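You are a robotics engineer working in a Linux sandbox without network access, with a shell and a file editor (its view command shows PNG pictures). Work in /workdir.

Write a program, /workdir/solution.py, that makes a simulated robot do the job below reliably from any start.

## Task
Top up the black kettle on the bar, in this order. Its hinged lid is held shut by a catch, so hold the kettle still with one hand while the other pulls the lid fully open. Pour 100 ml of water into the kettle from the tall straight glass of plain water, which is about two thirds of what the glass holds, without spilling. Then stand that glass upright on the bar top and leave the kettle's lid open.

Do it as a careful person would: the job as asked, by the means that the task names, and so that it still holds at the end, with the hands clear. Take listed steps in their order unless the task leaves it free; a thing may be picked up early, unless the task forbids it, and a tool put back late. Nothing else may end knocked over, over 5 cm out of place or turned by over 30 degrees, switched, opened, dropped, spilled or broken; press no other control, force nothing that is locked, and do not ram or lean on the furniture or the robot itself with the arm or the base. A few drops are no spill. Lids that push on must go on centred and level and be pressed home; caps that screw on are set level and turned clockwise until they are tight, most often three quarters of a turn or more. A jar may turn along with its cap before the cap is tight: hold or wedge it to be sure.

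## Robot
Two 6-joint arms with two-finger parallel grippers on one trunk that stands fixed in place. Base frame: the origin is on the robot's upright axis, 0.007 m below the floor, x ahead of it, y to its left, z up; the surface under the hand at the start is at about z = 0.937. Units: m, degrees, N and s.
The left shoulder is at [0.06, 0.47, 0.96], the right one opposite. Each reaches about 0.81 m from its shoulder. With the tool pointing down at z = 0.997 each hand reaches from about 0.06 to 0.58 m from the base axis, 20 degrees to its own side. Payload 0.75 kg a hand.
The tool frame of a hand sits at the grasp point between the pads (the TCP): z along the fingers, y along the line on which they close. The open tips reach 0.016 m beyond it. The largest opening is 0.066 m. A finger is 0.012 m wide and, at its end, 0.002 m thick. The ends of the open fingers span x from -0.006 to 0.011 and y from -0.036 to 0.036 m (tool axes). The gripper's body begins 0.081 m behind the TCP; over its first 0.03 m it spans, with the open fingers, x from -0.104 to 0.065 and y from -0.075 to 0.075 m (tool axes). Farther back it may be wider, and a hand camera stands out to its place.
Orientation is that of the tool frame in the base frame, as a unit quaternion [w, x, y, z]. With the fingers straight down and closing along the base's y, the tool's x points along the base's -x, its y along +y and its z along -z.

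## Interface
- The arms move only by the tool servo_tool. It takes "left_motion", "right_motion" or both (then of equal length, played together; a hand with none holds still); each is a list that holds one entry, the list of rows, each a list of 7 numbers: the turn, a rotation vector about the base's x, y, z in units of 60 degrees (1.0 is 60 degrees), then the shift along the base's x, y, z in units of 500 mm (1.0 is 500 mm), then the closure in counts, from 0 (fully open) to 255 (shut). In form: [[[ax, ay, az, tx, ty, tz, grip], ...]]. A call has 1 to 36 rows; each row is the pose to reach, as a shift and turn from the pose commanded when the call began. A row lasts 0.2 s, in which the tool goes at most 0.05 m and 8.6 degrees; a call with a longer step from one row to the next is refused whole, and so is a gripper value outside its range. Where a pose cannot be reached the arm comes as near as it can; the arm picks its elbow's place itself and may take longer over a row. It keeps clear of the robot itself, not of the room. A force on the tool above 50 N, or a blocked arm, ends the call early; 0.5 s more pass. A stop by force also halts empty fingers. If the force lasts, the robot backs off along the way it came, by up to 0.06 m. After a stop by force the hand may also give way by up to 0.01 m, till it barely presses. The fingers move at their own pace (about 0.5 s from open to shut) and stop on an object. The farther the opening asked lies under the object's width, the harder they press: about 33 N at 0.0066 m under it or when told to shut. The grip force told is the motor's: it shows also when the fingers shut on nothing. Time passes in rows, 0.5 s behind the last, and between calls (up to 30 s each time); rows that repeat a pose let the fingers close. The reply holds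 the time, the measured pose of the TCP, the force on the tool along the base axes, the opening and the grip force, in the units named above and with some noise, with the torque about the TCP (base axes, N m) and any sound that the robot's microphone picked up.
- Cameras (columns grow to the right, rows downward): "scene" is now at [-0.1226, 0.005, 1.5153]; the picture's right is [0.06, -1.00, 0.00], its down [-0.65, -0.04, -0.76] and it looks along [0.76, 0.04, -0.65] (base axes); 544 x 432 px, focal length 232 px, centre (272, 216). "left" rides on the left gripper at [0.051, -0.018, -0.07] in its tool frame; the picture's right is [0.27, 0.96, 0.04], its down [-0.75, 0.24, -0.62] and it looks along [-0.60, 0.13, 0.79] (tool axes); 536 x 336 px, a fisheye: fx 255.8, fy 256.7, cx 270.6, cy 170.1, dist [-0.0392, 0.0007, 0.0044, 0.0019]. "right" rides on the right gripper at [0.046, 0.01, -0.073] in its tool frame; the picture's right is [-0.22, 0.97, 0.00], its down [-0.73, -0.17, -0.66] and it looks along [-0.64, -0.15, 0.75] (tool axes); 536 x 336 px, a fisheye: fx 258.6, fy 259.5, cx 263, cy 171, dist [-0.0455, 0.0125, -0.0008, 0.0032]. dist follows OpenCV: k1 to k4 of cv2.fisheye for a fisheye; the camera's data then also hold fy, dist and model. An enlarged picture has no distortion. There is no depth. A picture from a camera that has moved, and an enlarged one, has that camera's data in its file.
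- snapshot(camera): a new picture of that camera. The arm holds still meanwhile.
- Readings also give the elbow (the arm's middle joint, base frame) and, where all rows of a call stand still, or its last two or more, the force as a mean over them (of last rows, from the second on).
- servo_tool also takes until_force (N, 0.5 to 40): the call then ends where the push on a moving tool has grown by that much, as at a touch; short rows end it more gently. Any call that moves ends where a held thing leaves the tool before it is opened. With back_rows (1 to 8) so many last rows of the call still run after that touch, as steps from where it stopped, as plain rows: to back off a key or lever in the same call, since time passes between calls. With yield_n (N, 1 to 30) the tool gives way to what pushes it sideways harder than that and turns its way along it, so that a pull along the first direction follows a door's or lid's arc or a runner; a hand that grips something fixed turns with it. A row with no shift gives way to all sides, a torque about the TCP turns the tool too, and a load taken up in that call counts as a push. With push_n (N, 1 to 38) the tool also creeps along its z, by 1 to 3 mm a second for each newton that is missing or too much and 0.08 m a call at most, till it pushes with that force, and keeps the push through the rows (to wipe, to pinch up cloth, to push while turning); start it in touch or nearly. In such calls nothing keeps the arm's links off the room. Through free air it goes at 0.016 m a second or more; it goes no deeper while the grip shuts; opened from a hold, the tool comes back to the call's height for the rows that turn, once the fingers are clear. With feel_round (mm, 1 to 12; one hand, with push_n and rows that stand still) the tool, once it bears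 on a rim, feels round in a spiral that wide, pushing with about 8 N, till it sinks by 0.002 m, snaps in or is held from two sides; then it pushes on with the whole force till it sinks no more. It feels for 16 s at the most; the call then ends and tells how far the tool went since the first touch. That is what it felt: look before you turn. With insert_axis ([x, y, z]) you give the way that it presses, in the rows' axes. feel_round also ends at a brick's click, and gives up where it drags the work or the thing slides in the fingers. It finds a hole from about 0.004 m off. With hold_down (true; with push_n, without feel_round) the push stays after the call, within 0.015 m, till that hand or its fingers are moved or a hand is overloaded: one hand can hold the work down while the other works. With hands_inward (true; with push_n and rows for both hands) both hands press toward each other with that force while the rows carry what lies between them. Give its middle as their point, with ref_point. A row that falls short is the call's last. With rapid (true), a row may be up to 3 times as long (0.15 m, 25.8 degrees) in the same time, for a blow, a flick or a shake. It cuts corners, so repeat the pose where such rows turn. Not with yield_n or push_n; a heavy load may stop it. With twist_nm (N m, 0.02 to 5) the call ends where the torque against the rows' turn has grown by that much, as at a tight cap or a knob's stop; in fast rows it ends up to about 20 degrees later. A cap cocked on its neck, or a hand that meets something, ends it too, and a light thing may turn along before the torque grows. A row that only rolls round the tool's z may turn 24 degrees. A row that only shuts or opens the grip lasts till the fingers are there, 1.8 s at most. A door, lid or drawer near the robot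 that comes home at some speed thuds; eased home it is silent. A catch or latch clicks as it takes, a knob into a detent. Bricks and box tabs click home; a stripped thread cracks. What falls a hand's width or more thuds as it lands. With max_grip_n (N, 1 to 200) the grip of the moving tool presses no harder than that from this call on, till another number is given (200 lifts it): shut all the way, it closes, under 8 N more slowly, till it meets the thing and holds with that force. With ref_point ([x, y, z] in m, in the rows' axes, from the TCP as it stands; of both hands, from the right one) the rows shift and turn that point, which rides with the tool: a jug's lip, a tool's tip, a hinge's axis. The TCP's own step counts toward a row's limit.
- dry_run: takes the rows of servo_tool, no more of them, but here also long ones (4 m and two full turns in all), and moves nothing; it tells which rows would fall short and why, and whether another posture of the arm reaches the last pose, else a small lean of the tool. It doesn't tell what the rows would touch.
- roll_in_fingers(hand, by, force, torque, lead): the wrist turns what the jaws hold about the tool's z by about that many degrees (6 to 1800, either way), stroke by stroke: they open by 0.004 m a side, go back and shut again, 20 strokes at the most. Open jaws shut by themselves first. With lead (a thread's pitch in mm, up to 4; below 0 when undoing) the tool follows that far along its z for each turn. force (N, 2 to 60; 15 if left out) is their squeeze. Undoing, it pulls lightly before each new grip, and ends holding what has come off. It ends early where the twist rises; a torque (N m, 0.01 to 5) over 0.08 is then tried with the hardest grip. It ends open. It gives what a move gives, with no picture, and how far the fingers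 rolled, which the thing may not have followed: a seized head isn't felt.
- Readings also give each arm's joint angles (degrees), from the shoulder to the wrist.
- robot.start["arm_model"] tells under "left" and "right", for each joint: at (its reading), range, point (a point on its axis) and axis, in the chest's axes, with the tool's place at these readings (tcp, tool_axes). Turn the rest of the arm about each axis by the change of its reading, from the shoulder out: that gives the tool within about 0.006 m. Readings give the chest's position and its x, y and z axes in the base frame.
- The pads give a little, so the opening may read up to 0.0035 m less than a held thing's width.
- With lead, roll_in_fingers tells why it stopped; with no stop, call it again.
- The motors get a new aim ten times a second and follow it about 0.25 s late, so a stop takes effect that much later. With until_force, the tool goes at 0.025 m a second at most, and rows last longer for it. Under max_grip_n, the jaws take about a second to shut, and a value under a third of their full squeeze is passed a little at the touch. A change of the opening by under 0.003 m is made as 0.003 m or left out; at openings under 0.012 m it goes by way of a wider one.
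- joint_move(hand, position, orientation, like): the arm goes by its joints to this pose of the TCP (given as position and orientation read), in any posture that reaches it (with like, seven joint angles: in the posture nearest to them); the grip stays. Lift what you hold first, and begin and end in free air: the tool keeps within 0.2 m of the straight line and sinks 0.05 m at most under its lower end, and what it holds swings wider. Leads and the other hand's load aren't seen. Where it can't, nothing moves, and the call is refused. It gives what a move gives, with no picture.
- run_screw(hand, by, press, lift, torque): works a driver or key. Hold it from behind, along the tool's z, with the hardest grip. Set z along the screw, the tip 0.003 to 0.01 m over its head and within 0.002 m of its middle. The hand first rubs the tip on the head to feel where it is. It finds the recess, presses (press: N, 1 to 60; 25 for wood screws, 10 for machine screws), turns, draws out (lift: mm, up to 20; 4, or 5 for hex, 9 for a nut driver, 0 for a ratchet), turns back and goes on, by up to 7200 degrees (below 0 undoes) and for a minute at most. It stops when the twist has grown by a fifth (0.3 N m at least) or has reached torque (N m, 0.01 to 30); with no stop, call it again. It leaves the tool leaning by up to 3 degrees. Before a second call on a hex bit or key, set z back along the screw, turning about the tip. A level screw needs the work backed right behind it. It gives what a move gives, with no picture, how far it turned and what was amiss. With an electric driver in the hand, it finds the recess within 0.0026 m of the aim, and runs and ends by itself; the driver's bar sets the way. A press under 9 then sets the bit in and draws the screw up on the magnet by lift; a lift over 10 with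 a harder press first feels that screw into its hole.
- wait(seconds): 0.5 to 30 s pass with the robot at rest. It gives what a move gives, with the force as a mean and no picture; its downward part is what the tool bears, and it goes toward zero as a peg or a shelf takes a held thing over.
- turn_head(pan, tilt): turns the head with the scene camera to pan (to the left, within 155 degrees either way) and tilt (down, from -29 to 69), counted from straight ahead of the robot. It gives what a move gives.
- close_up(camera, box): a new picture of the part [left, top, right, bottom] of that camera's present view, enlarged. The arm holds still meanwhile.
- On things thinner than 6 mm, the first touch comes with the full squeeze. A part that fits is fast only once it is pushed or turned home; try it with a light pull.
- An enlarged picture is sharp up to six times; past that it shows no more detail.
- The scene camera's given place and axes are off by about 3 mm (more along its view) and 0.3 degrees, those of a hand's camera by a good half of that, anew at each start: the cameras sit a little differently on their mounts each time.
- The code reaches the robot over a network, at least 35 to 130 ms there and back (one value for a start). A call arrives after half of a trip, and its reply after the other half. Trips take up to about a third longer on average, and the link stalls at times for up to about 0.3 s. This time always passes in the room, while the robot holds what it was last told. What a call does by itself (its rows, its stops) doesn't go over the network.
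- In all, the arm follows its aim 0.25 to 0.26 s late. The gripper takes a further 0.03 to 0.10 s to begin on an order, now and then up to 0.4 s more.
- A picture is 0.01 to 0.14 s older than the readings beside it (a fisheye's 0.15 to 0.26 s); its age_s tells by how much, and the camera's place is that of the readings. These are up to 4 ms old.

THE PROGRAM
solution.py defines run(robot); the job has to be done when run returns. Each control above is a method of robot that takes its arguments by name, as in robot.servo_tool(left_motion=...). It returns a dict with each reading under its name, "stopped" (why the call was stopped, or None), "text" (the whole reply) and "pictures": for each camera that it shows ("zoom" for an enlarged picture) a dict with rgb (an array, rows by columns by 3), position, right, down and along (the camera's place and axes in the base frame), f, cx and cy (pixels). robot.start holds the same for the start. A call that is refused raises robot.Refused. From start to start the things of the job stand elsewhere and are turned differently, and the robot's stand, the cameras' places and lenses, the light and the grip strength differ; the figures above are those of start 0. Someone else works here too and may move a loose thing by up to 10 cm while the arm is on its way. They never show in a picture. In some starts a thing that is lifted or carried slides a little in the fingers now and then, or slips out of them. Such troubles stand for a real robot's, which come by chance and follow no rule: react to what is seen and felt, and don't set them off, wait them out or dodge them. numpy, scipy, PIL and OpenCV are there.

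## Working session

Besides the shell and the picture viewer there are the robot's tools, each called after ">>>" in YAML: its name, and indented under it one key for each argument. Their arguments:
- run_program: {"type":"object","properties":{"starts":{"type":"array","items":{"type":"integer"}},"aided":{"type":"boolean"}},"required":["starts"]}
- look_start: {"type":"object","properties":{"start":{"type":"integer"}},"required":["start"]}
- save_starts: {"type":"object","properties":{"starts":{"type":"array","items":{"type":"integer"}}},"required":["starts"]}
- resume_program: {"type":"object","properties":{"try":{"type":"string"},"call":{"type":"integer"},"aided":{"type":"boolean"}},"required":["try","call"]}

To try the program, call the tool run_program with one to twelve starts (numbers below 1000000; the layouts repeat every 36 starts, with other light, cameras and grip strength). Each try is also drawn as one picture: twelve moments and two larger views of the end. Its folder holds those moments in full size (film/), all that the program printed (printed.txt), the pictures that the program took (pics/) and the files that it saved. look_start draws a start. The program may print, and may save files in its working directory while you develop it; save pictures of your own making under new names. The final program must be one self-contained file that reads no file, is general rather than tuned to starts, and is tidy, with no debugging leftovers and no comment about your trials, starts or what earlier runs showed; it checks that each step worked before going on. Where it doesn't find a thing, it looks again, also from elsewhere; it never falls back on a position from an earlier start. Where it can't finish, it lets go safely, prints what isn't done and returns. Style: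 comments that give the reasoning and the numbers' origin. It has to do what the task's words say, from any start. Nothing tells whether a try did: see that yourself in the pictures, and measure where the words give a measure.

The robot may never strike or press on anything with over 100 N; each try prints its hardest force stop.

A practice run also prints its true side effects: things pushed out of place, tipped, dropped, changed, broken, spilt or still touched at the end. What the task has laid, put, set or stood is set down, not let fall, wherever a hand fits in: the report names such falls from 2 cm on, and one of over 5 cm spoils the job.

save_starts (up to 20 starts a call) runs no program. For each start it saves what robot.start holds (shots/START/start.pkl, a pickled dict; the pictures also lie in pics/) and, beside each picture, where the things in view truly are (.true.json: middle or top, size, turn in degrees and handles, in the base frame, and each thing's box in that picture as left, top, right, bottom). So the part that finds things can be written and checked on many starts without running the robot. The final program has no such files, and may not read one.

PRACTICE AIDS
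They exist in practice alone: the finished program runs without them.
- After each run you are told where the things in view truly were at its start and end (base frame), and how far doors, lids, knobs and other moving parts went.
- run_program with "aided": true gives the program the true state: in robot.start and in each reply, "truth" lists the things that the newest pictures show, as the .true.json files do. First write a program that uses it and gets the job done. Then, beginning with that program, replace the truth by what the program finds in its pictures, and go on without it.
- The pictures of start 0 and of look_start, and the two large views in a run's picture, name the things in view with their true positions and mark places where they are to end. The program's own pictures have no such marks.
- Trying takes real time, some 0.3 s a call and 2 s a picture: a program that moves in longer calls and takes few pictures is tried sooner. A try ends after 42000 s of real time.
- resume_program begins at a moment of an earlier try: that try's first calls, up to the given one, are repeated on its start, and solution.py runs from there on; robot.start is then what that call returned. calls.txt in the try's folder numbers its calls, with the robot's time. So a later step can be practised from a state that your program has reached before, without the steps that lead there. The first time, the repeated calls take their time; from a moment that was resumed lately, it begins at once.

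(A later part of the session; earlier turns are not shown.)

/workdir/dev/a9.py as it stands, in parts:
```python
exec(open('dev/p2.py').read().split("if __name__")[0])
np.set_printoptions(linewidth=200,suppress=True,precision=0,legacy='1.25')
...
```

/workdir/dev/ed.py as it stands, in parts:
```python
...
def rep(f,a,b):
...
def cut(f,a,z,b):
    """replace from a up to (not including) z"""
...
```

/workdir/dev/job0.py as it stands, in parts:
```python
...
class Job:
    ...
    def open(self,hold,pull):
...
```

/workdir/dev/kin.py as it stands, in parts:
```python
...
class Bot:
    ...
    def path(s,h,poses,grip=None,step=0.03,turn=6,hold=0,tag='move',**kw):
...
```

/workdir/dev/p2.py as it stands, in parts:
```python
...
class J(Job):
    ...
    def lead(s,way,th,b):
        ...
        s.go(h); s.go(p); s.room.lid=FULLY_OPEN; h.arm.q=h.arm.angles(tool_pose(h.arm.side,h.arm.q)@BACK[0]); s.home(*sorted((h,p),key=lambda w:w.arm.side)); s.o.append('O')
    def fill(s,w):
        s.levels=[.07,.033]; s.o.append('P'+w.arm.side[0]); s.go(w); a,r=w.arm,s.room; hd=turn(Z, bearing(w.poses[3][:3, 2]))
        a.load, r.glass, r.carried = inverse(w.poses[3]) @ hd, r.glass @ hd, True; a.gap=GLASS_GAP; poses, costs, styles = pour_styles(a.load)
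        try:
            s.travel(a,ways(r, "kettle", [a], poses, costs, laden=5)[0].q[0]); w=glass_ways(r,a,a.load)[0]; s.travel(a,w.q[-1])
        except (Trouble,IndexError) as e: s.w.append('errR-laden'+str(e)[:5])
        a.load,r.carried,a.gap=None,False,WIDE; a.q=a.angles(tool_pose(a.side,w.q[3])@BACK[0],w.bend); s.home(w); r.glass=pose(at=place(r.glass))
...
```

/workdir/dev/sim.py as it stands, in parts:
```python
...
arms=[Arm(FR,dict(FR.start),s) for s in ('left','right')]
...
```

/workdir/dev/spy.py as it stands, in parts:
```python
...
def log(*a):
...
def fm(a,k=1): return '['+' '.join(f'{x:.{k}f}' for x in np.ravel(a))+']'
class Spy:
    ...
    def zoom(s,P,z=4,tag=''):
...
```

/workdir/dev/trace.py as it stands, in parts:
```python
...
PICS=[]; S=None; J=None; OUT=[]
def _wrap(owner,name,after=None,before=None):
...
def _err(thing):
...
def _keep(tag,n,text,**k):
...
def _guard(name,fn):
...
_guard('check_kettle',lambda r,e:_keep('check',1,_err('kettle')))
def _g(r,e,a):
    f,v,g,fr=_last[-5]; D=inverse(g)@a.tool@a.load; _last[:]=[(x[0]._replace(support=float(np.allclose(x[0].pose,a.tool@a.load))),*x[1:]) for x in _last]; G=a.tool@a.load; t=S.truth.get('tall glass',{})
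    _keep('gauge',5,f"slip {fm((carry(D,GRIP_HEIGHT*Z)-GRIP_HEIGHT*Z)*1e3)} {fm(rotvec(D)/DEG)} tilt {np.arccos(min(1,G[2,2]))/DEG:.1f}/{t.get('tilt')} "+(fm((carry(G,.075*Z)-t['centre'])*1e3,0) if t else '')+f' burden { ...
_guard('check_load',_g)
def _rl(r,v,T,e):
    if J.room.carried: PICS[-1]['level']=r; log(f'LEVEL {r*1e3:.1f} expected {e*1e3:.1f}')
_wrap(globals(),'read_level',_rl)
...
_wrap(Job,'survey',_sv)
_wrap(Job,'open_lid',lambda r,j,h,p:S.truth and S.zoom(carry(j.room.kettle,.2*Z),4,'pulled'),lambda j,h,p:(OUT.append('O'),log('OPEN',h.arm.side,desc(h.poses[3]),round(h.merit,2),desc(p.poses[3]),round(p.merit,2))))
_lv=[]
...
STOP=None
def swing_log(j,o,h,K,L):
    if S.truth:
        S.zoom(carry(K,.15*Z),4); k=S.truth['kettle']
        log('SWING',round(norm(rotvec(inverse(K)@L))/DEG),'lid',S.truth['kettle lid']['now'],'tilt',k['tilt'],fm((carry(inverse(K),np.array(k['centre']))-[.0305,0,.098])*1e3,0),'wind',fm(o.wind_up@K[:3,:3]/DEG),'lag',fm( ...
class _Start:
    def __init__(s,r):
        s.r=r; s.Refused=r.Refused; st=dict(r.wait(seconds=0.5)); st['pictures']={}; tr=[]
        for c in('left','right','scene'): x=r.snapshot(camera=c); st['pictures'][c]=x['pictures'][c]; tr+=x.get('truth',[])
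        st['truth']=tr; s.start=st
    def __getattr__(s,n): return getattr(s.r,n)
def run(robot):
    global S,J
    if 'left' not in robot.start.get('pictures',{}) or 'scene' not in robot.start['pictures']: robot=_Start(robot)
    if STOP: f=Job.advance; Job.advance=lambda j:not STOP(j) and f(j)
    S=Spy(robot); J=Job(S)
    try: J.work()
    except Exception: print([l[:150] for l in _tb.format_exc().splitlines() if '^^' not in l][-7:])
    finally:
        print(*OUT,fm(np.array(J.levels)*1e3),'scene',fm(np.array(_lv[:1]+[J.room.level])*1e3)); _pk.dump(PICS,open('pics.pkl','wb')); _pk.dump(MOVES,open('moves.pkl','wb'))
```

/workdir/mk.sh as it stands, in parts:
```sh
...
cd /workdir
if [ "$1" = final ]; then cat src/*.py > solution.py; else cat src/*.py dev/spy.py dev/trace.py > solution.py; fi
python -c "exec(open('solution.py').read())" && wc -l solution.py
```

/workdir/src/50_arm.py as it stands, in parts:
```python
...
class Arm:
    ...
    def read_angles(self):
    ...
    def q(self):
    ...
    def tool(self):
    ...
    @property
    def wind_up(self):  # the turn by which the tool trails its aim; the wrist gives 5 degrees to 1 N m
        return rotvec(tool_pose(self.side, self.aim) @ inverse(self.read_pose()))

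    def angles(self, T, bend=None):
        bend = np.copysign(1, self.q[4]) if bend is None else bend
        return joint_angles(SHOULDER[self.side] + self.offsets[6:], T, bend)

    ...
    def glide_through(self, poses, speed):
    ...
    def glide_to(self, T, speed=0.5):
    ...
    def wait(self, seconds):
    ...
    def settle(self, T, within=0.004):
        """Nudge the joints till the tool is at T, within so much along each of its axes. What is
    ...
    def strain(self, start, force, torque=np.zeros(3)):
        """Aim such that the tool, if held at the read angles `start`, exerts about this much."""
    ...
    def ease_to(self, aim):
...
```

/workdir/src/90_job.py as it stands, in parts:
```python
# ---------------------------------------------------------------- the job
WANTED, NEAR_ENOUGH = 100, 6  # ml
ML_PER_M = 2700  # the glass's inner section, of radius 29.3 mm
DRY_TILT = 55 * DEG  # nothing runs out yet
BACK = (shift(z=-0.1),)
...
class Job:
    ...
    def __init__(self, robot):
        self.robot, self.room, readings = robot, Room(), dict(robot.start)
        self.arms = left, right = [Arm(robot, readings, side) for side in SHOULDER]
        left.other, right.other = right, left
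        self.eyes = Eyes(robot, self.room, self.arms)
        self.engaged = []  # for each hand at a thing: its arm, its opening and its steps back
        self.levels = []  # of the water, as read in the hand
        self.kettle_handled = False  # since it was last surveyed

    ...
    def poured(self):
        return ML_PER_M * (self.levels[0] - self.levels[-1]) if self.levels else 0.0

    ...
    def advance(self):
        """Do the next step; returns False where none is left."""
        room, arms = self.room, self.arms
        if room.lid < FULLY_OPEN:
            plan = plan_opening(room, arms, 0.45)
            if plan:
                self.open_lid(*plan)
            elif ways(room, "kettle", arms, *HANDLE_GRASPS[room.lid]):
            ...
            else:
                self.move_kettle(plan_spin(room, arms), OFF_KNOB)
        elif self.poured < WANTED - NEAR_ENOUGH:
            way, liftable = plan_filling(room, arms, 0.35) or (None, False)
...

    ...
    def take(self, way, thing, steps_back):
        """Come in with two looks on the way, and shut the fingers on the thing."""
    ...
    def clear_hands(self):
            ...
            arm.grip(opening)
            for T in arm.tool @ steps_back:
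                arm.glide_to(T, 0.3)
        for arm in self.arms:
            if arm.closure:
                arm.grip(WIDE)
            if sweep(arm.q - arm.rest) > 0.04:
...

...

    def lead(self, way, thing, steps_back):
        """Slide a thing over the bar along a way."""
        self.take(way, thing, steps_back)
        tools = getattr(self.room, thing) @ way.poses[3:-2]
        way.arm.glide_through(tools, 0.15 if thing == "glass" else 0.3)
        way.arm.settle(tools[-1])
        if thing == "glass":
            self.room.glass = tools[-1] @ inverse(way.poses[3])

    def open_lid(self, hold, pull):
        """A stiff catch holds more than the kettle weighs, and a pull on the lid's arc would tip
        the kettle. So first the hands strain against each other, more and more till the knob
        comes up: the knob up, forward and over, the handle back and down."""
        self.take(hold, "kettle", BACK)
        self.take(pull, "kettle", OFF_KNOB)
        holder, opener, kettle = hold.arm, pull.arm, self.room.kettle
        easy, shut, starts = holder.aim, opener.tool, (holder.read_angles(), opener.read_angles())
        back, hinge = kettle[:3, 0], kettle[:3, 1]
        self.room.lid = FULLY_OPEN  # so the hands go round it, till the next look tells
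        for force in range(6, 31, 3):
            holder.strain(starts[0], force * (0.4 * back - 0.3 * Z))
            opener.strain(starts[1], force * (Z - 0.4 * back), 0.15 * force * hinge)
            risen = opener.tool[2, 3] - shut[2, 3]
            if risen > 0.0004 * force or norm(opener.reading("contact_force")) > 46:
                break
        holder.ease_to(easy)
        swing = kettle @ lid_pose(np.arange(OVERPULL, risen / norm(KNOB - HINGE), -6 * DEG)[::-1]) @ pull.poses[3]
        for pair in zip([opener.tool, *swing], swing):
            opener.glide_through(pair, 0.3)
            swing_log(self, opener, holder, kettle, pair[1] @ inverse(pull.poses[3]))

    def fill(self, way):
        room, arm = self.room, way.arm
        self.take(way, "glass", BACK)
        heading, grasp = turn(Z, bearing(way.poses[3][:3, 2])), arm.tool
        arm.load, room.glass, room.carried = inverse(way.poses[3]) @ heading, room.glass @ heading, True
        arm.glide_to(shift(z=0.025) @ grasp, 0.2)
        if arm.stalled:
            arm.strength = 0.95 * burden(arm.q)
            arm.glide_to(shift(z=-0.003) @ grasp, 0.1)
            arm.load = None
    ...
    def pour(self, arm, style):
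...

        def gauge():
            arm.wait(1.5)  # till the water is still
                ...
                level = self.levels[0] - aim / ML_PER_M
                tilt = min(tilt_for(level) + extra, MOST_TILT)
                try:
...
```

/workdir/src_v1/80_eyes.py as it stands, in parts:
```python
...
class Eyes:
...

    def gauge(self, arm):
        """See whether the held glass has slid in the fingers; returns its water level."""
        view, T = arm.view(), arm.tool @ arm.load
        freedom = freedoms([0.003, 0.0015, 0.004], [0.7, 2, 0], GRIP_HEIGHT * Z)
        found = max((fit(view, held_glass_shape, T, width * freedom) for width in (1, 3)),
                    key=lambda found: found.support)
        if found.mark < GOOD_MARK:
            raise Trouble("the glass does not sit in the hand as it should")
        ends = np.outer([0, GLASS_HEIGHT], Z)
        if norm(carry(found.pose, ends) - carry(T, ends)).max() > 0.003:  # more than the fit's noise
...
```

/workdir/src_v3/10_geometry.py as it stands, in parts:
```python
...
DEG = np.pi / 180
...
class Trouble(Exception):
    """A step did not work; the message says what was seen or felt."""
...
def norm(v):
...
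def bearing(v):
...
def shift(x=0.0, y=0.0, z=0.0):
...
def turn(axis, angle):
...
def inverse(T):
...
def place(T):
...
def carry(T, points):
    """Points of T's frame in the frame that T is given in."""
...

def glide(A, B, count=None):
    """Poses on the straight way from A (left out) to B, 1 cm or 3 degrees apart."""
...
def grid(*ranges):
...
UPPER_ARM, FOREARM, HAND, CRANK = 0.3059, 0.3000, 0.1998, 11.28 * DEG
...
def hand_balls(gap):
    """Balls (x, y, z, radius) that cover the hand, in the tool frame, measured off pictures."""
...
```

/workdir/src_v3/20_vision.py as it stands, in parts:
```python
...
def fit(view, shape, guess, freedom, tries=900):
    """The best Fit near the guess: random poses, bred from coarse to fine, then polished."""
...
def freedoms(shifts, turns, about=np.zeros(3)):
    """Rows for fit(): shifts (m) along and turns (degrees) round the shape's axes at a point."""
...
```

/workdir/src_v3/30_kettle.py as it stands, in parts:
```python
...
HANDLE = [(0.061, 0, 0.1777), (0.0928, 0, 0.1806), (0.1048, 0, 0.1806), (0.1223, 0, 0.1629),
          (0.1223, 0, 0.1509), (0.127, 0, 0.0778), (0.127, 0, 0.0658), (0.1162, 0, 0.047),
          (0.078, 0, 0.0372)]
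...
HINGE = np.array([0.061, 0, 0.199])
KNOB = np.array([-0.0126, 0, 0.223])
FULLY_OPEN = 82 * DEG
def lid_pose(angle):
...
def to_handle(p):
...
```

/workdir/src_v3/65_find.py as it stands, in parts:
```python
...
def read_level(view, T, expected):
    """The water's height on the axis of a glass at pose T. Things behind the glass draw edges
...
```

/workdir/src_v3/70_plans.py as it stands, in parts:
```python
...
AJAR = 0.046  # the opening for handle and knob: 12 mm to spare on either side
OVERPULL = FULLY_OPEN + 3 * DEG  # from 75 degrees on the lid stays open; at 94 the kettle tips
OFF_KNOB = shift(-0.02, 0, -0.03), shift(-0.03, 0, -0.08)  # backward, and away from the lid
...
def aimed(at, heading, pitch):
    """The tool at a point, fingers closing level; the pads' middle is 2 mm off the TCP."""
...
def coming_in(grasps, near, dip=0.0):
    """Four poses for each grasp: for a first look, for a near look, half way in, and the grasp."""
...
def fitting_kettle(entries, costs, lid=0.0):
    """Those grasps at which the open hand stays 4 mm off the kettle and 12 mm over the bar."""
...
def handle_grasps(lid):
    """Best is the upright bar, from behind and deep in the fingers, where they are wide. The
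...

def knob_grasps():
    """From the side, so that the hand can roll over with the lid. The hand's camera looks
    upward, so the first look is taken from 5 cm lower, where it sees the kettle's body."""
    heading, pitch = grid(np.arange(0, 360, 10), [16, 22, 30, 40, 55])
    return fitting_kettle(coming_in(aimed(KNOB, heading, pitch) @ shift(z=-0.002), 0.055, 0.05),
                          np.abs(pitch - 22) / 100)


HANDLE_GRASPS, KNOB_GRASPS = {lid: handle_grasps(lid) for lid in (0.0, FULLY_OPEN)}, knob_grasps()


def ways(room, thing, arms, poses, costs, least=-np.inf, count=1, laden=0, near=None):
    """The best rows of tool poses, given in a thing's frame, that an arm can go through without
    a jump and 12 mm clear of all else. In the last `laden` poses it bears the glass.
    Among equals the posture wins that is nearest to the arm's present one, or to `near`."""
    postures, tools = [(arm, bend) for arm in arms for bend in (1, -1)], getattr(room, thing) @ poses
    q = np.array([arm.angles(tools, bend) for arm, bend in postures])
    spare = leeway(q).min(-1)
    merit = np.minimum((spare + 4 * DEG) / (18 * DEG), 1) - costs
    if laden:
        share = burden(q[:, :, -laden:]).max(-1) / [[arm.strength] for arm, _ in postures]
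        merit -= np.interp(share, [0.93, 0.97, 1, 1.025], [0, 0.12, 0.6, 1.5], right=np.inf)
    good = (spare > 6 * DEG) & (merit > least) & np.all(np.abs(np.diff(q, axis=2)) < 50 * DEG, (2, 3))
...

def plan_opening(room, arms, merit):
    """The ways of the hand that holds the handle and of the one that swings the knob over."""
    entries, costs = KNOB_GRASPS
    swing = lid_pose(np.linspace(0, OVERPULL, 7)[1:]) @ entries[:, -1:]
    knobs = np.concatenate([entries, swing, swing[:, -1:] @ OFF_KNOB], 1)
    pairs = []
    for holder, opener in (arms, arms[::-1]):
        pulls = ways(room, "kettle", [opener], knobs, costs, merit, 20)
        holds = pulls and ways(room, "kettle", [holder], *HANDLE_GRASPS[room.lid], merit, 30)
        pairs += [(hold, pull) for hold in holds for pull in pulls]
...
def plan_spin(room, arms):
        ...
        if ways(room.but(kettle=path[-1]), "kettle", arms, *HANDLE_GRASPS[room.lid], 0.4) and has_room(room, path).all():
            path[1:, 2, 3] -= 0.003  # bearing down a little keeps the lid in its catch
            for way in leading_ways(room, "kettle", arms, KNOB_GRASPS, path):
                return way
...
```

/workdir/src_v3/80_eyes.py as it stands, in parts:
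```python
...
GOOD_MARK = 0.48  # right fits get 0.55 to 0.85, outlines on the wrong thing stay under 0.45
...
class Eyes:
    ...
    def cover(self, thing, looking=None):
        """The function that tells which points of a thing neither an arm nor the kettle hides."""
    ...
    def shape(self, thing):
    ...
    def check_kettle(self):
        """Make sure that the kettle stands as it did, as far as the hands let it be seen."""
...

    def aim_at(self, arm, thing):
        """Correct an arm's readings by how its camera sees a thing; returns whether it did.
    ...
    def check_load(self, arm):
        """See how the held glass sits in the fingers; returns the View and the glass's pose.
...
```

```bash
cd /workdir && python - <<'E'
exec(open('dev/ed.py').read())
cut('50','    def wind_up(self)','    def angles(','''    def wound_up(self):  # a free wrist trails by 1.4 degrees at most; from 2.5 on it tips the kettle
        return norm((self.read_angles() - self.aim)[3:]) > 1.8 * DEG

''')
rep('70','OVERPULL = FULLY_OPEN + 3 * DEG  # from 75 degrees on the lid stays open; at 94 the kettle tips','OVERPULL = FULLY_OPEN + 2 * DEG  # short of 75 degrees the lid falls shut again')
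cut('70','def knob_grasps','def ways(','''def knob_grasps():
    """From the side, so that the hand can roll over with the lid. The hand's camera looks
    upward, so the first look is taken from 5 cm lower, where it sees the kettle's body."""
    heading, pitch = grid(np.arange(0, 360, 6), [16, 22, 30, 40])
    return fitting_kettle(coming_in(aimed(KNOB, heading, pitch) @ shift(z=-0.002), 0.055, 0.05),
                          np.abs(pitch - 22) / 100)


def knob_pulls():
    """The knob's grasps, each followed by the swing and the way off, where these miss the handle."""
    (entries, costs), hand = knob_grasps(), hand_balls(AJAR)
    swing = lid_pose(np.linspace(0, OVERPULL, 7)[1:]) @ entries[:, -1:]
    poses = np.concatenate([entries, swing, swing[:, -1:] @ OFF_KNOB], 1)
    spare = (to_handle(carry(poses, hand[:, :3])) - hand[:, 3]).min((1, 2))
    return poses[spare > 0.007], (costs + 20 * np.maximum(0, 0.016 - spare))[spare > 0.007]


HANDLE_GRASPS = {lid: handle_grasps(lid) for lid in (0.0, FULLY_OPEN)}
KNOB_GRASPS, KNOB_PULLS = knob_grasps(), knob_pulls()


''')
cut('70','def plan_opening','        holds = pulls and','''def plan_opening(room, arms, merit):
    """The ways of the hand that holds the handle and of the one that swings the knob over. The
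    catch's pull adds to what the friction reads as, so that arm's elbow has to be well folded."""
    pairs = []
    for holder, opener in (arms, arms[::-1]):
        pulls = [pull for pull in ways(room, "kettle", [opener], *KNOB_PULLS, merit, 25)
                 if pull.q[3, 2] - CRANK > (34 + 16 * merit) * DEG]
''')
rep('70','''            path[1:, 2, 3] -= 0.003  # bearing down a little keeps the lid in its catch
''','')
rep('10','''def glide(A, B, count=None):''','''def standing(T, height):
    """The upright pose at this height that is nearest to T."""
    return shift(*place(T)[:2], height) @ turn(Z, bearing(T[:3, 0]))


def glide(A, B, count=None):''')
cut('90','    def lead(self','    def fill(','''    def lead(self, way, thing, steps_back):
        """Slide a thing over the bar along a way. The hand bears down a little: 4 N upward tip
        the kettle, and if it drops back by 2 degrees its lid falls shut."""
        self.take(way, thing, steps_back)
        arm, start = way.arm, getattr(self.room, thing)
        hold = inverse(start) @ arm.tool
        tools = start @ shift(z=-0.004) @ way.poses[3:-2] @ inverse(way.poses[3]) @ hold
        try:
            arm.glide_through(tools, 0.15 if thing == "glass" else 0.3)
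            arm.settle(tools[-1], np.array([0.02, 0.005, 0.005]))
            arm.glide_to(shift(z=tools[-1, 2, 3] - arm.tool[2, 3]) @ arm.tool, 0.1)
        finally:
            setattr(self.room, thing, standing(arm.tool @ inverse(hold), start[2, 3]))

    def open_lid(self, hold, pull):
        """Swing the lid to its stop, and ease back till the wrist no longer leans on it."""
        self.take(hold, "kettle", BACK)
        self.take(pull, "kettle", OFF_KNOB)
        angle = self.free_catch(hold.arm, pull.arm)
        self.room.lid = FULLY_OPEN  # so the hands go round it, till the next look tells
        for end in OVERPULL - np.array([0, 3, 6]) * DEG:
            swing = lid_pose(np.linspace(angle, end, 2 + int(abs(end - angle) / (2 * DEG)))[1:])
            pull.arm.glide_through([pull.arm.tool, *self.room.kettle @ swing @ pull.poses[3]], 0.3)
            angle = end
            if not pull.arm.wound_up:
                break

    def free_catch(self, holder, opener):
        """A stiff catch holds more than the kettle weighs, and a pull on the lid's arc would tip
        the kettle. So the hands strain against each other, more and more till the knob comes
        up: the knob up, forward and over, the handle back and down. Returns the lid's angle."""
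        easy, shut, starts = holder.aim, opener.tool, (holder.read_angles(), opener.read_angles())
        back, hinge = self.room.kettle[:3, :2].T
        for force in range(6, 37, 3):
            holder.strain(starts[0], force * (0.4 * back - 0.3 * Z))
            opener.strain(starts[1], force * (Z - 0.4 * back), 0.15 * force * hinge)
            risen = opener.tool[2, 3] - shut[2, 3]
            if risen > min(0.0004 * force, 0.01):  # more than pads and kettle give
                holder.ease_to(easy)
                return risen / norm(KNOB - HINGE)
        opener.ease_to(opener.read_angles())
        holder.ease_to(easy)
        raise Trouble("the lid's catch does not give")

''')
rep('90','''            for T in arm.tool @ steps_back:
                arm.glide_to(T, 0.3)
''','''            for T in arm.tool @ steps_back:
                arm.glide_to(T, 0.3)
            if self.kettle_handled and steps_back is BACK:
                self.eyes.follow_kettle(arm)
''')
rep('80','''    def aim_at(self''','''    def follow_kettle(self, arm):
        """See how far the kettle has swung round its handle, which this hand has just left."""
        view, handle = arm.view(self.cover("kettle", arm)), shift(HANDLE[5][0])
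        found = max((fit(view, self.shape("kettle"), guess, freedoms(0.005, [1, 1, 6], place(handle)), 400)
                     for guess in self.room.kettle @ handle @ turn(Z, np.arange(-2, 3) * 15 * DEG) @ inverse(handle)),
                    key=lambda found: found.support)
        if found.mark > GOOD_MARK:
            self.room.kettle = standing(found.pose, self.room.kettle[2, 3])

    def aim_at(self''')
# levels
rep('90','''        self.levels = []  # of the water, as read in the hand
''','''        self.first_level = None  # of the water, when the glass was first lifted
''')
rep('90','return ML_PER_M * (self.levels[0] - self.levels[-1]) if self.levels else 0.0','return ML_PER_M * (self.first_level - self.room.level) if self.first_level else 0.0')
rep('90','''WANTED, NEAR_ENOUGH = 100, 6  # ml
ML_PER_M = 2700  # the glass's inner section, of radius 29.3 mm
''','''WANTED = 100  # ml
NEAR_ENOUGH = 5  # ml, what the level can be read to; twice as much is worth taking the glass again
ML_PER_M = 2640  # the glass's inner section, of radius 29 mm
''')
rep('90','elif self.poured < WANTED - NEAR_ENOUGH:','elif self.poured < WANTED - 2 * NEAR_ENOUGH:')
cut('90','        def gauge():','                tilt = min(','''        # The level is known from the standing glass, so it tells how deep the glass hangs.
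        self.first_level = self.first_level or self.room.level
        arm.load = arm.load @ shift(z=self.eyes.gauge(arm) - self.room.level)
        extra = 0.0
        for aim in (55, WANTED, WANTED, WANTED):
            if self.poured < aim - NEAR_ENOUGH:
                self.eyes.check_kettle()
                level = self.first_level - aim / ML_PER_M
''')
rep('90','''                gauge()
''','''                self.room.level = self.eyes.gauge(arm)
''')
s=open('src/80_eyes.py').read().rstrip('\n')+'''

    def gauge(self, arm):
        """The level in the held glass. From so close it looks 1.5 mm lower than from the head."""
        arm.wait(1.5)  # till the water is still
        return read_level(*self.check_load(arm), self.room.level - 0.0015) + 0.0015


'''
open('src/80_eyes.py','w').write(s)
rep('dev/p2.py','s.levels=[.07,.033];','s.first_level=s.room.level+.038;')
rep('dev/trace.py','fm(np.array(J.levels)*1e3)','fm(np.array(_hl)*1e3+1.5)')
rep('dev/trace.py','''    if J.room.carried: PICS''','''    if J.room.carried: _hl.append(r); PICS''')
rep('dev/trace.py','def _rl(','_hl=[]\ndef _rl(')
rep('dev/trace.py','''def _g(r,e,a):''','''_guard('follow_kettle',lambda r,e,a:_keep('follow',5,_err('kettle'),side=a.side))
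def _g(r,e,a):''')
cut('dev/trace.py','def swing_log','class _Start','''def _sw(r,a,*x):
    if _sys._getframe(2).f_code.co_name=='open_lid':
        if S.truth: S.zoom(carry(J.room.kettle,.15*Z),4)
        log('SWING',fm((a.read_angles()-a.aim)/DEG),*([S.truth['kettle lid']['now'],'tilt',S.truth['kettle']['tilt']] if S.truth else []))
_wrap(Arm,'glide_through',_sw)
_wrap(Job,'lead',lambda r,j,w,th,b:S.truth and th=='kettle' and S.zoom(carry(j.room.kettle,.15*Z),4,'led'))
''')
rep('dev/trace.py',"lambda r,j,h,p:S.truth and S.zoom(carry(j.room.kettle,.2*Z),4,'pulled')","None")
E
./mk.sh; OMP_NUM_THREADS=1 python dev/p2.py 'range(36)'
```

```text
1915 solution.py
33 r(-1,0,-45)0.9 O Pl r(1,1,44)1.0 0.1 11s 10m err0 sp193 edge64
[ 0  0  0  1  6  9 11  5  2  2]
```

>>> run_program:
  starts: [12,30,2,0]
  aided: true

```text
start 12: the program ran to its end; ended at 503 s after 226 calls; force stops 0; side effects: none; picture: runs/037_start12/film.png
truly, at the start (base frame, m): kettle middle [0.58, -0.147, 1.021], turned -96.0 degrees; kettle lid middle [0.584, -0.119, 1.122], turned to -0.0 degrees (shut 0.0, open 82.0); tall glass middle [0.572, 0.075, 0.998], turned -114.0 degrees; bar top top [0.74, 0.001, 0.923], turned -84.0 degrees; kettle switch middle [0.482, -0.16, 0.945], turned to -0.0 degrees (shut 0.0, open 14.0)
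truly, at the end (base frame, m): kettle middle [0.58, -0.145, 1.021], turned -95.0 degrees; kettle lid middle [0.578, -0.167, 1.179], turned to 81.9 degrees (shut 0.0, open 82.0); tall glass middle [0.547, 0.195, 0.998], turned -119.0 degrees; bar top top [0.74, 0.001, 0.923], turned -84.0 degrees
truly, parts that move: kettle lid turns from 0 (shut) to 82 (open) degrees: -0 at the start, -0 to 82 on the way, 81.9 at the end; kettle switch turns from 0 (shut) to 14 (open) degrees: -0 at the start, -0 to -0 on the way, 0 at the end; right bar cupboard drawer slides from 0 (shut) to 455 (open) mm: 0 at the start, 0 to 0 on the way, 0 at the end; gift box lid turns from 0 (shut) to 170 (open) degrees: -0 at the start, -0 to -0 on the way, -0 at the end; top left bar cupboard drawer slides from 0 (shut) to 455 (open) mm: 0 at the start, 0 to 0 on the way, 0 at the end; light switch rocker turns from -7 (shut) to 7 (open) degrees: 7 at the start, 7 to 7 on the way, 7 at the end; second left bar cupboard drawer slides from 0 (shut) to 455 (open) mm: 0 at the start, 0 to 0 on the way, 0 at the end
Done: about 98 ml poured.
r-75 O Gl r109 Pl r-31 [68.6 56.9 35.0] scene [71.9 34.7]

start 30: the program ran to its end; ended at 868 s after 374 calls; force stops 0; side effects: none; picture: runs/037_start30/film.png
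truly, at the start (base frame, m): kettle middle [0.523, 0.033, 1.035], turned 33.0 degrees; kettle lid middle [0.499, 0.019, 1.135], turned to -0.0 degrees (shut 0.0, open 82.0); tall glass middle [0.549, 0.245, 1.012], turned 46.0 degrees; bar top top [0.686, 0.189, 0.937], turned -91.0 degrees; light switch rocker middle [0.533, -0.567, 1.3], turned to 7.0 degrees (shut -7.0, open 7.0); plug middle [0.466, -0.805, 0.933], turned -91.0 degrees
truly, at the end (base frame, m): kettle middle [0.533, 0.03, 1.035], turned 47.0 degrees; kettle lid middle [0.547, 0.046, 1.193], turned to 81.9 degrees (shut 0.0, open 82.0); tall glass middle [0.55, 0.243, 1.012], turned 47.0 degrees; bar top top [0.686, 0.189, 0.937], turned -91.0 degrees; light switch rocker middle [0.533, -0.567, 1.3], turned to 7.0 degrees (shut -7.0, open 7.0)
truly, parts that move: kettle lid turns from 0 (shut) to 82 (open) degrees: -0 at the start, -0 to 82 on the way, 81.9 at the end; light switch rocker turns from -7 (shut) to 7 (open) degrees: 7 at the start, 7 to 7 on the way, 7 at the end; kettle switch turns from 0 (shut) to 14 (open) degrees: -0 at the start, -0 to -0 on the way, 0 at the end; right bar cupboard drawer slides from 0 (shut) to 455 (open) mm: 0 at the start, 0 to 0 on the way, 0 at the end; gift box lid turns from 0 (shut) to 170 (open) degrees: -0 at the start, -0 to -0 on the way, -0 at the end; top left bar cupboard drawer slides from 0 (shut) to 455 (open) mm: 0 at the start, 0 to 0 on the way, 0 at the end; second left bar cupboard drawer slides from 0 (shut) to 455 (open) mm: 0 at the start, 0 to 0 on the way, 0 at the end
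Trouble: the glass has slid by 57 mm in the fingers
Done: about 98 ml poured.
l60 l33 O l76 r60 Pl Pl r-91 l-58 l-28 l-29 [70.7 54.5 33.2] scene [72.8 35.3]

start 2: the program ran to its end; ended at 700 s after 316 calls; force stops 0; side effects: none; picture: runs/037_start2/film.png
truly, at the start (base frame, m): kettle middle [0.554, -0.169, 1.033], turned -1.0 degrees; kettle lid middle [0.526, -0.168, 1.134], turned to -0.0 degrees (shut 0.0, open 82.0); tall glass middle [0.701, 0.122, 1.01], turned -41.0 degrees
truly, at the end (base frame, m): kettle middle [0.551, -0.188, 1.033], turned -13.0 degrees; kettle lid middle [0.573, -0.193, 1.191], turned to 81.9 degrees (shut 0.0, open 82.0); tall glass middle [0.652, 0.237, 1.01], turned -43.0 degrees; bar top top [0.758, -0.159, 0.935], turned -92.0 degrees; kettle switch middle [0.552, -0.288, 0.957], turned to 0.0 degrees (shut 0.0, open 14.0)
truly, parts that move: kettle lid turns from 0 (shut) to 82 (open) degrees: -0 at the start, -0 to 82 on the way, 81.9 at the end; gift box lid turns from 0 (shut) to 170 (open) degrees: -0 at the start, -0 to -0 on the way, -0 at the end; right bar cupboard drawer slides from 0 (shut) to 455 (open) mm: 0 at the start, 0 to 0 on the way, 0 at the end; kettle switch turns from 0 (shut) to 14 (open) degrees: -0 at the start, -0 to -0 on the way, 0 at the end; top left bar cupboard drawer slides from 0 (shut) to 455 (open) mm: 0 at the start, 0 to 0 on the way, 0 at the end; light switch rocker turns from -7 (shut) to 7 (open) degrees: 7 at the start, 7 to 7 on the way, 7 at the end; second left bar cupboard drawer slides from 0 (shut) to 455 (open) mm: 0 at the start, 0 to 0 on the way, 0 at the end; atomiser button slides from 0 (shut) to 4 (open) mm: -0 at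 the start, -0 to -0 on the way, -0 at the end
Done: about 100 ml poured.
r-105 r-40 O r66 r52 Gl Pl r49 r28 [74.3 54.8 35.6] scene [72.8 35.0]

start 0: the program ran to its end; ended at 388 s after 176 calls; force stops 0; side effects: none; picture: runs/037_start0/film.png
truly, at the start (base frame, m): kettle middle [0.349, 0.121, 1.035], turned 180.0 degrees; kettle lid middle [0.377, 0.12, 1.136], turned to -0.0 degrees (shut 0.0, open 82.0); tall glass middle [0.536, 0.086, 1.012], turned 22.0 degrees; kettle switch middle [0.326, 0.217, 0.959], turned to -0.0 degrees (shut 0.0, open 14.0); top left bar cupboard drawer middle [0.499, 0.373, 0.785], slid to 0.0 (shut 0.0, open 0.455)
truly, at the end (base frame, m): kettle middle [0.344, 0.125, 1.035], turned -176.0 degrees; kettle lid middle [0.322, 0.123, 1.193], turned to 81.9 degrees (shut 0.0, open 82.0); tall glass middle [0.537, 0.087, 1.012], turned 12.0 degrees; kettle switch middle [0.313, 0.22, 0.959], turned to 0.0 degrees (shut 0.0, open 14.0); light switch rocker middle [0.504, -0.687, 1.3], turned to 7.0 degrees (shut -7.0, open 7.0)
truly, parts that move: kettle lid turns from 0 (shut) to 82 (open) degrees: -0 at the start, -0 to 82 on the way, 81.9 at the end; kettle switch turns from 0 (shut) to 14 (open) degrees: -0 at the start, -0 to -0 on the way, 0 at the end; top left bar cupboard drawer slides from 0 (shut) to 455 (open) mm: 0 at the start, 0 to 0 on the way, 0 at the end; light switch rocker turns from -7 (shut) to 7 (open) degrees: 7 at the start, 7 to 7 on the way, 7 at the end; right bar cupboard drawer slides from 0 (shut) to 455 (open) mm: 0 at the start, 0 to 0 on the way, 0 at the end; second left bar cupboard drawer slides from 0 (shut) to 455 (open) mm: 0 at the start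, 0 to 0 on the way, 0 at the end
Done: about 101 ml poured.
O l45 Pl l-52 [74.3 52.4 34.7] scene [72.8 34.7]
```

```bash
cd /workdir && cat > dev/t.sh <<'E'
#!/bin/sh
# very short log
for r in "$@"; do echo "== $r"; grep 'SWING\|TRUTH led\|follow\|SLID\|Trouble\|LEVEL\|TIPPED\|CATCH' runs/$r/log.txt | awk '/CATCH/{c=$0;next} {if(c)print c;c="";print}' | sed 's/TRUTH led K \[[^]]*\] [-0-9.]* \([0-9]*\) .*/t\1/; s/P[0-9]* follow \[[^]]*\] \([-0-9]*\) \(\[[^]]*\]\).*/f\1\2/; s/SLID err /s/; s/expected/e/; s/LEVEL/L/; s/TIPPED/T/' | cut -c1-70 | tr '\n' ' '; echo; done
E
chmod +x dev/t.sh; dev/t.sh 037_start12 037_start30 037_start2 037_start0; grep gauge runs/037_start12/log.txt | cut -c1-120; awk '/FILL/{n++} n==1' runs/037_start30/log.txt | sed -n '12,60p' | cut -c1-125
```

```text
== 037_start12
t0 f93[4 1 -4 -1] s[2 9 -0 -3] CATCH 12 9 21 0 7.2 SWING [-0.2 0.0 -0.3 0.7 0.4 2.0] 82.0 tilt 0 SWING [-0.2 2.7 0.7 -0.1 -0.1 0.6] 81.1 tilt 0 f144[4 0 -4 -1] s[1 -0 1 0] t0 f134[-2 -3 -4 1] s[-5 -1 -1 1] L 67.1 e 70.4 T 74.9 lip [-18 15 281] L 55.4 e 49.6 T 81.5 lip [-11 9 277] L 33.5 e 32.5 t1 f126[1 3 -4 1] s[-1 0 -1 0] 
== 037_start30
t0 f178[-4 1 -3 -0] s[2 4 0 -3] t0 f83[7 -0 -3 0] s[0 2 -0 -1] CATCH 12 6 22 0 4.9 SWING [-0.5 -0.3 -0.1 1.0 0.2 2.2] 82.0 tilt 0 SWING [0.1 3.1 0.6 0.2 0.1 -0.6] 81.8 tilt 0 f148[2 -4 -3 0] t0 f170[6 5 -3 -0] s[10 2 0 0] t0 f129[-2 1 -3 -0] s[4 8 0 1] Trouble: the glass has slid by 57 mm in the fingers L 69.2 e 71.0 T 74.9 lip [-21 14 282] L 53.0 e 50.2 T 81.0 lip [-12 9 272] L 31.7 e 33.1 t0 f145[10 -6 -3 1] s[5 4 -0 -2] t0 f139[1 -7 -3 1] s[-1 -0 0 -2] t0 f114[3 -5 -3 0] s[2 1 0 -1] t0 f131[-2 -5 -3 -1] s[10 1 -0 -0] 
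== 037_start2
t3 f85[12 -5 -2 1] s[11 70 -0 -35] t2 f91[9 5 -2 3] s[13 49 -1 -19] CATCH 12 13 27 0 11.3 SWING [-0.3 1.3 -0.1 1.1 0.3 0.5] 82.0 tilt 3 f150[3 -1 -2 1] t1 f157[2 4 -2 -1] s[1 14 -0 -7] t0 f119[5 2 -2 1] s[1 -10 -0 -4] s[-2 0 -0 -0] L 72.8 e 71.3 T 75.5 lip [-19 16 281] L 53.3 e 50.5 T 81.4 lip [-13 10 278] L 34.1 e 33.4 t0 f118[-4 5 -2 1] s[1 -5 -0 2] t0 f97[2 8 -2 -6] s[1 -3 -0 3] 
== 037_start0
CATCH 12 10 19 0 9.1 SWING [0.3 0.2 -0.4 -0.1 0.4 -2.5] 82.0 tilt 2 SWING [-0.2 1.9 1.0 -0.5 -0.0 0.5] 81.8 tilt 1 f162[2 -1 2 0] t0 f147[1 3 1 2] s[1 -18 -1 7] L 72.8 e 71.3 T 75.6 lip [-21 11 280] L 50.9 e 50.5 T 80.9 lip [-15 8 279] L 33.2 e 33.4 t0 f190[-2 -1 1 0] s[4 -7 -1 4] 
P33 gauge [0.76, 0.77, 0.77, 0.65, 0.6] 1 slip [-0.4 1.2 -0.0] [-0.1 -0.3 0.0] tilt 0.8/1 [1 -1 -0] burden 0.84
P34 gauge [0.76, 0.78, 0.78, 0.66, 0.59] 1 slip [-5.5 0.1 -0.0] [-0.2 -0.1 -0.0] tilt 19.1/19 [0 -2 3] burden 0.86
P36 gauge [0.78, 0.75, 0.75, 0.65, 0.65] 1 slip [-5.6 0.0 -0.0] [-0.0 -1.8 0.0] tilt 53.8/54 [1 -2 1] burden 0.90
P37 gauge [0.77, 0.76, 0.76, 0.58, 0.63] 1 slip [0.0 0.1 -0.0] [-0.1 0.4 0.0] tilt 19.5/20 [1 -1 0] burden 0.87
P39 gauge [0.8, 0.78, 0.79, 0.69, 0.66] 1 slip [0.0 -0.1 -0.0] [0.1 -0.3 0.0] tilt 54.5/54 [0 -1 0] burden 0.92
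P40 gauge [0.75, 0.76, 0.75, 0.57, 0.62] 1 slip [-0.1 0.1 -0.0] [-0.1 0.3 -0.0] tilt 19.6/20 [1 -0 -1] burden 0.87
P41 gauge [0.75, 0.75, 0.76, 0.58, 0.65] 1 slip [-0.0 -0.0 -0.0] [0.1 -0.2 -0.0] tilt 0.6/0 [1 -1 -1] burden 0.84
  #183 l t426.5 [0.571 0.246 1.000] F [-13 6 -0] gap 0.0534 24.6  
  #184 l t428.9 [0.571 0.246 1.027] F [1 -1 -14] gap 0.0534 24.7  
  #185 l t431.2 [0.570 0.247 1.061] F [-2 -1 -10] gap 0.0545 25.0  
P40 gauge [0.46, 0.51, 0.5, 0.48, 0.71] 1 slip [-8.1 -1.4 -56.7] [-0.6 7.5 -0.0] tilt 7.1/8 [4 3 2] burden 0.84
Trouble: the glass has slid by 57 mm in the fingers
  #188 l t434.5 [0.570 0.249 1.111] F [2 1 -12] gap 0.0545 24.9  
P41 gauge [0.73, 0.76, 0.76, 0.72, 0.53] 1 slip [-2.7 0.5 -0.0] [-0.1 1.1 0.0] tilt 1.6/1 [1 3 3] burden 0.84
  #191 l t439.8 [0.571 0.245 1.076] F [2 -1 2] gap 0.0545 25.1  
  #192 l t440.8 [0.572 0.247 1.068] F [1 -1 3] gap 0.0545 25.1  
  #193 l t441.8 [0.572 0.247 1.063] F [2 -2 2] gap 0.0545 24.6  
  #194 l t442.9 [0.572 0.246 1.063] F [4 -3 7] gap 0.0545 24.9  
  #195 l t443.9 [0.572 0.247 1.064] F [2 -0 11] gap 0.0545 25.2  
  #196 l t444.9 [0.572 0.247 1.054] F [2 -2 5] gap 0.0661 0.1  
  #197 l t447.9 [0.472 0.249 1.073] F [11 -9 -2] gap 0.0661 0.1  
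  #198 l t451.4 [0.483 0.248 1.190] F [-1 -3 -6] gap 0.0661 0.1  
  #199 l t452.7 [0.443 0.198 1.142] F [-1 -4 -4] gap 0.0661 0.1  
  #200 l t459.4 [0.223 0.469 1.163] F [1 -2 -8] gap 0.0661 0.3  
P42 rec kettle [0.64] 236 True [1 -1 -3 1] lid 82/81.9 tilt 0
P43 rec glass [0.76] 164 True [0 -2 -1] level 72.5
```

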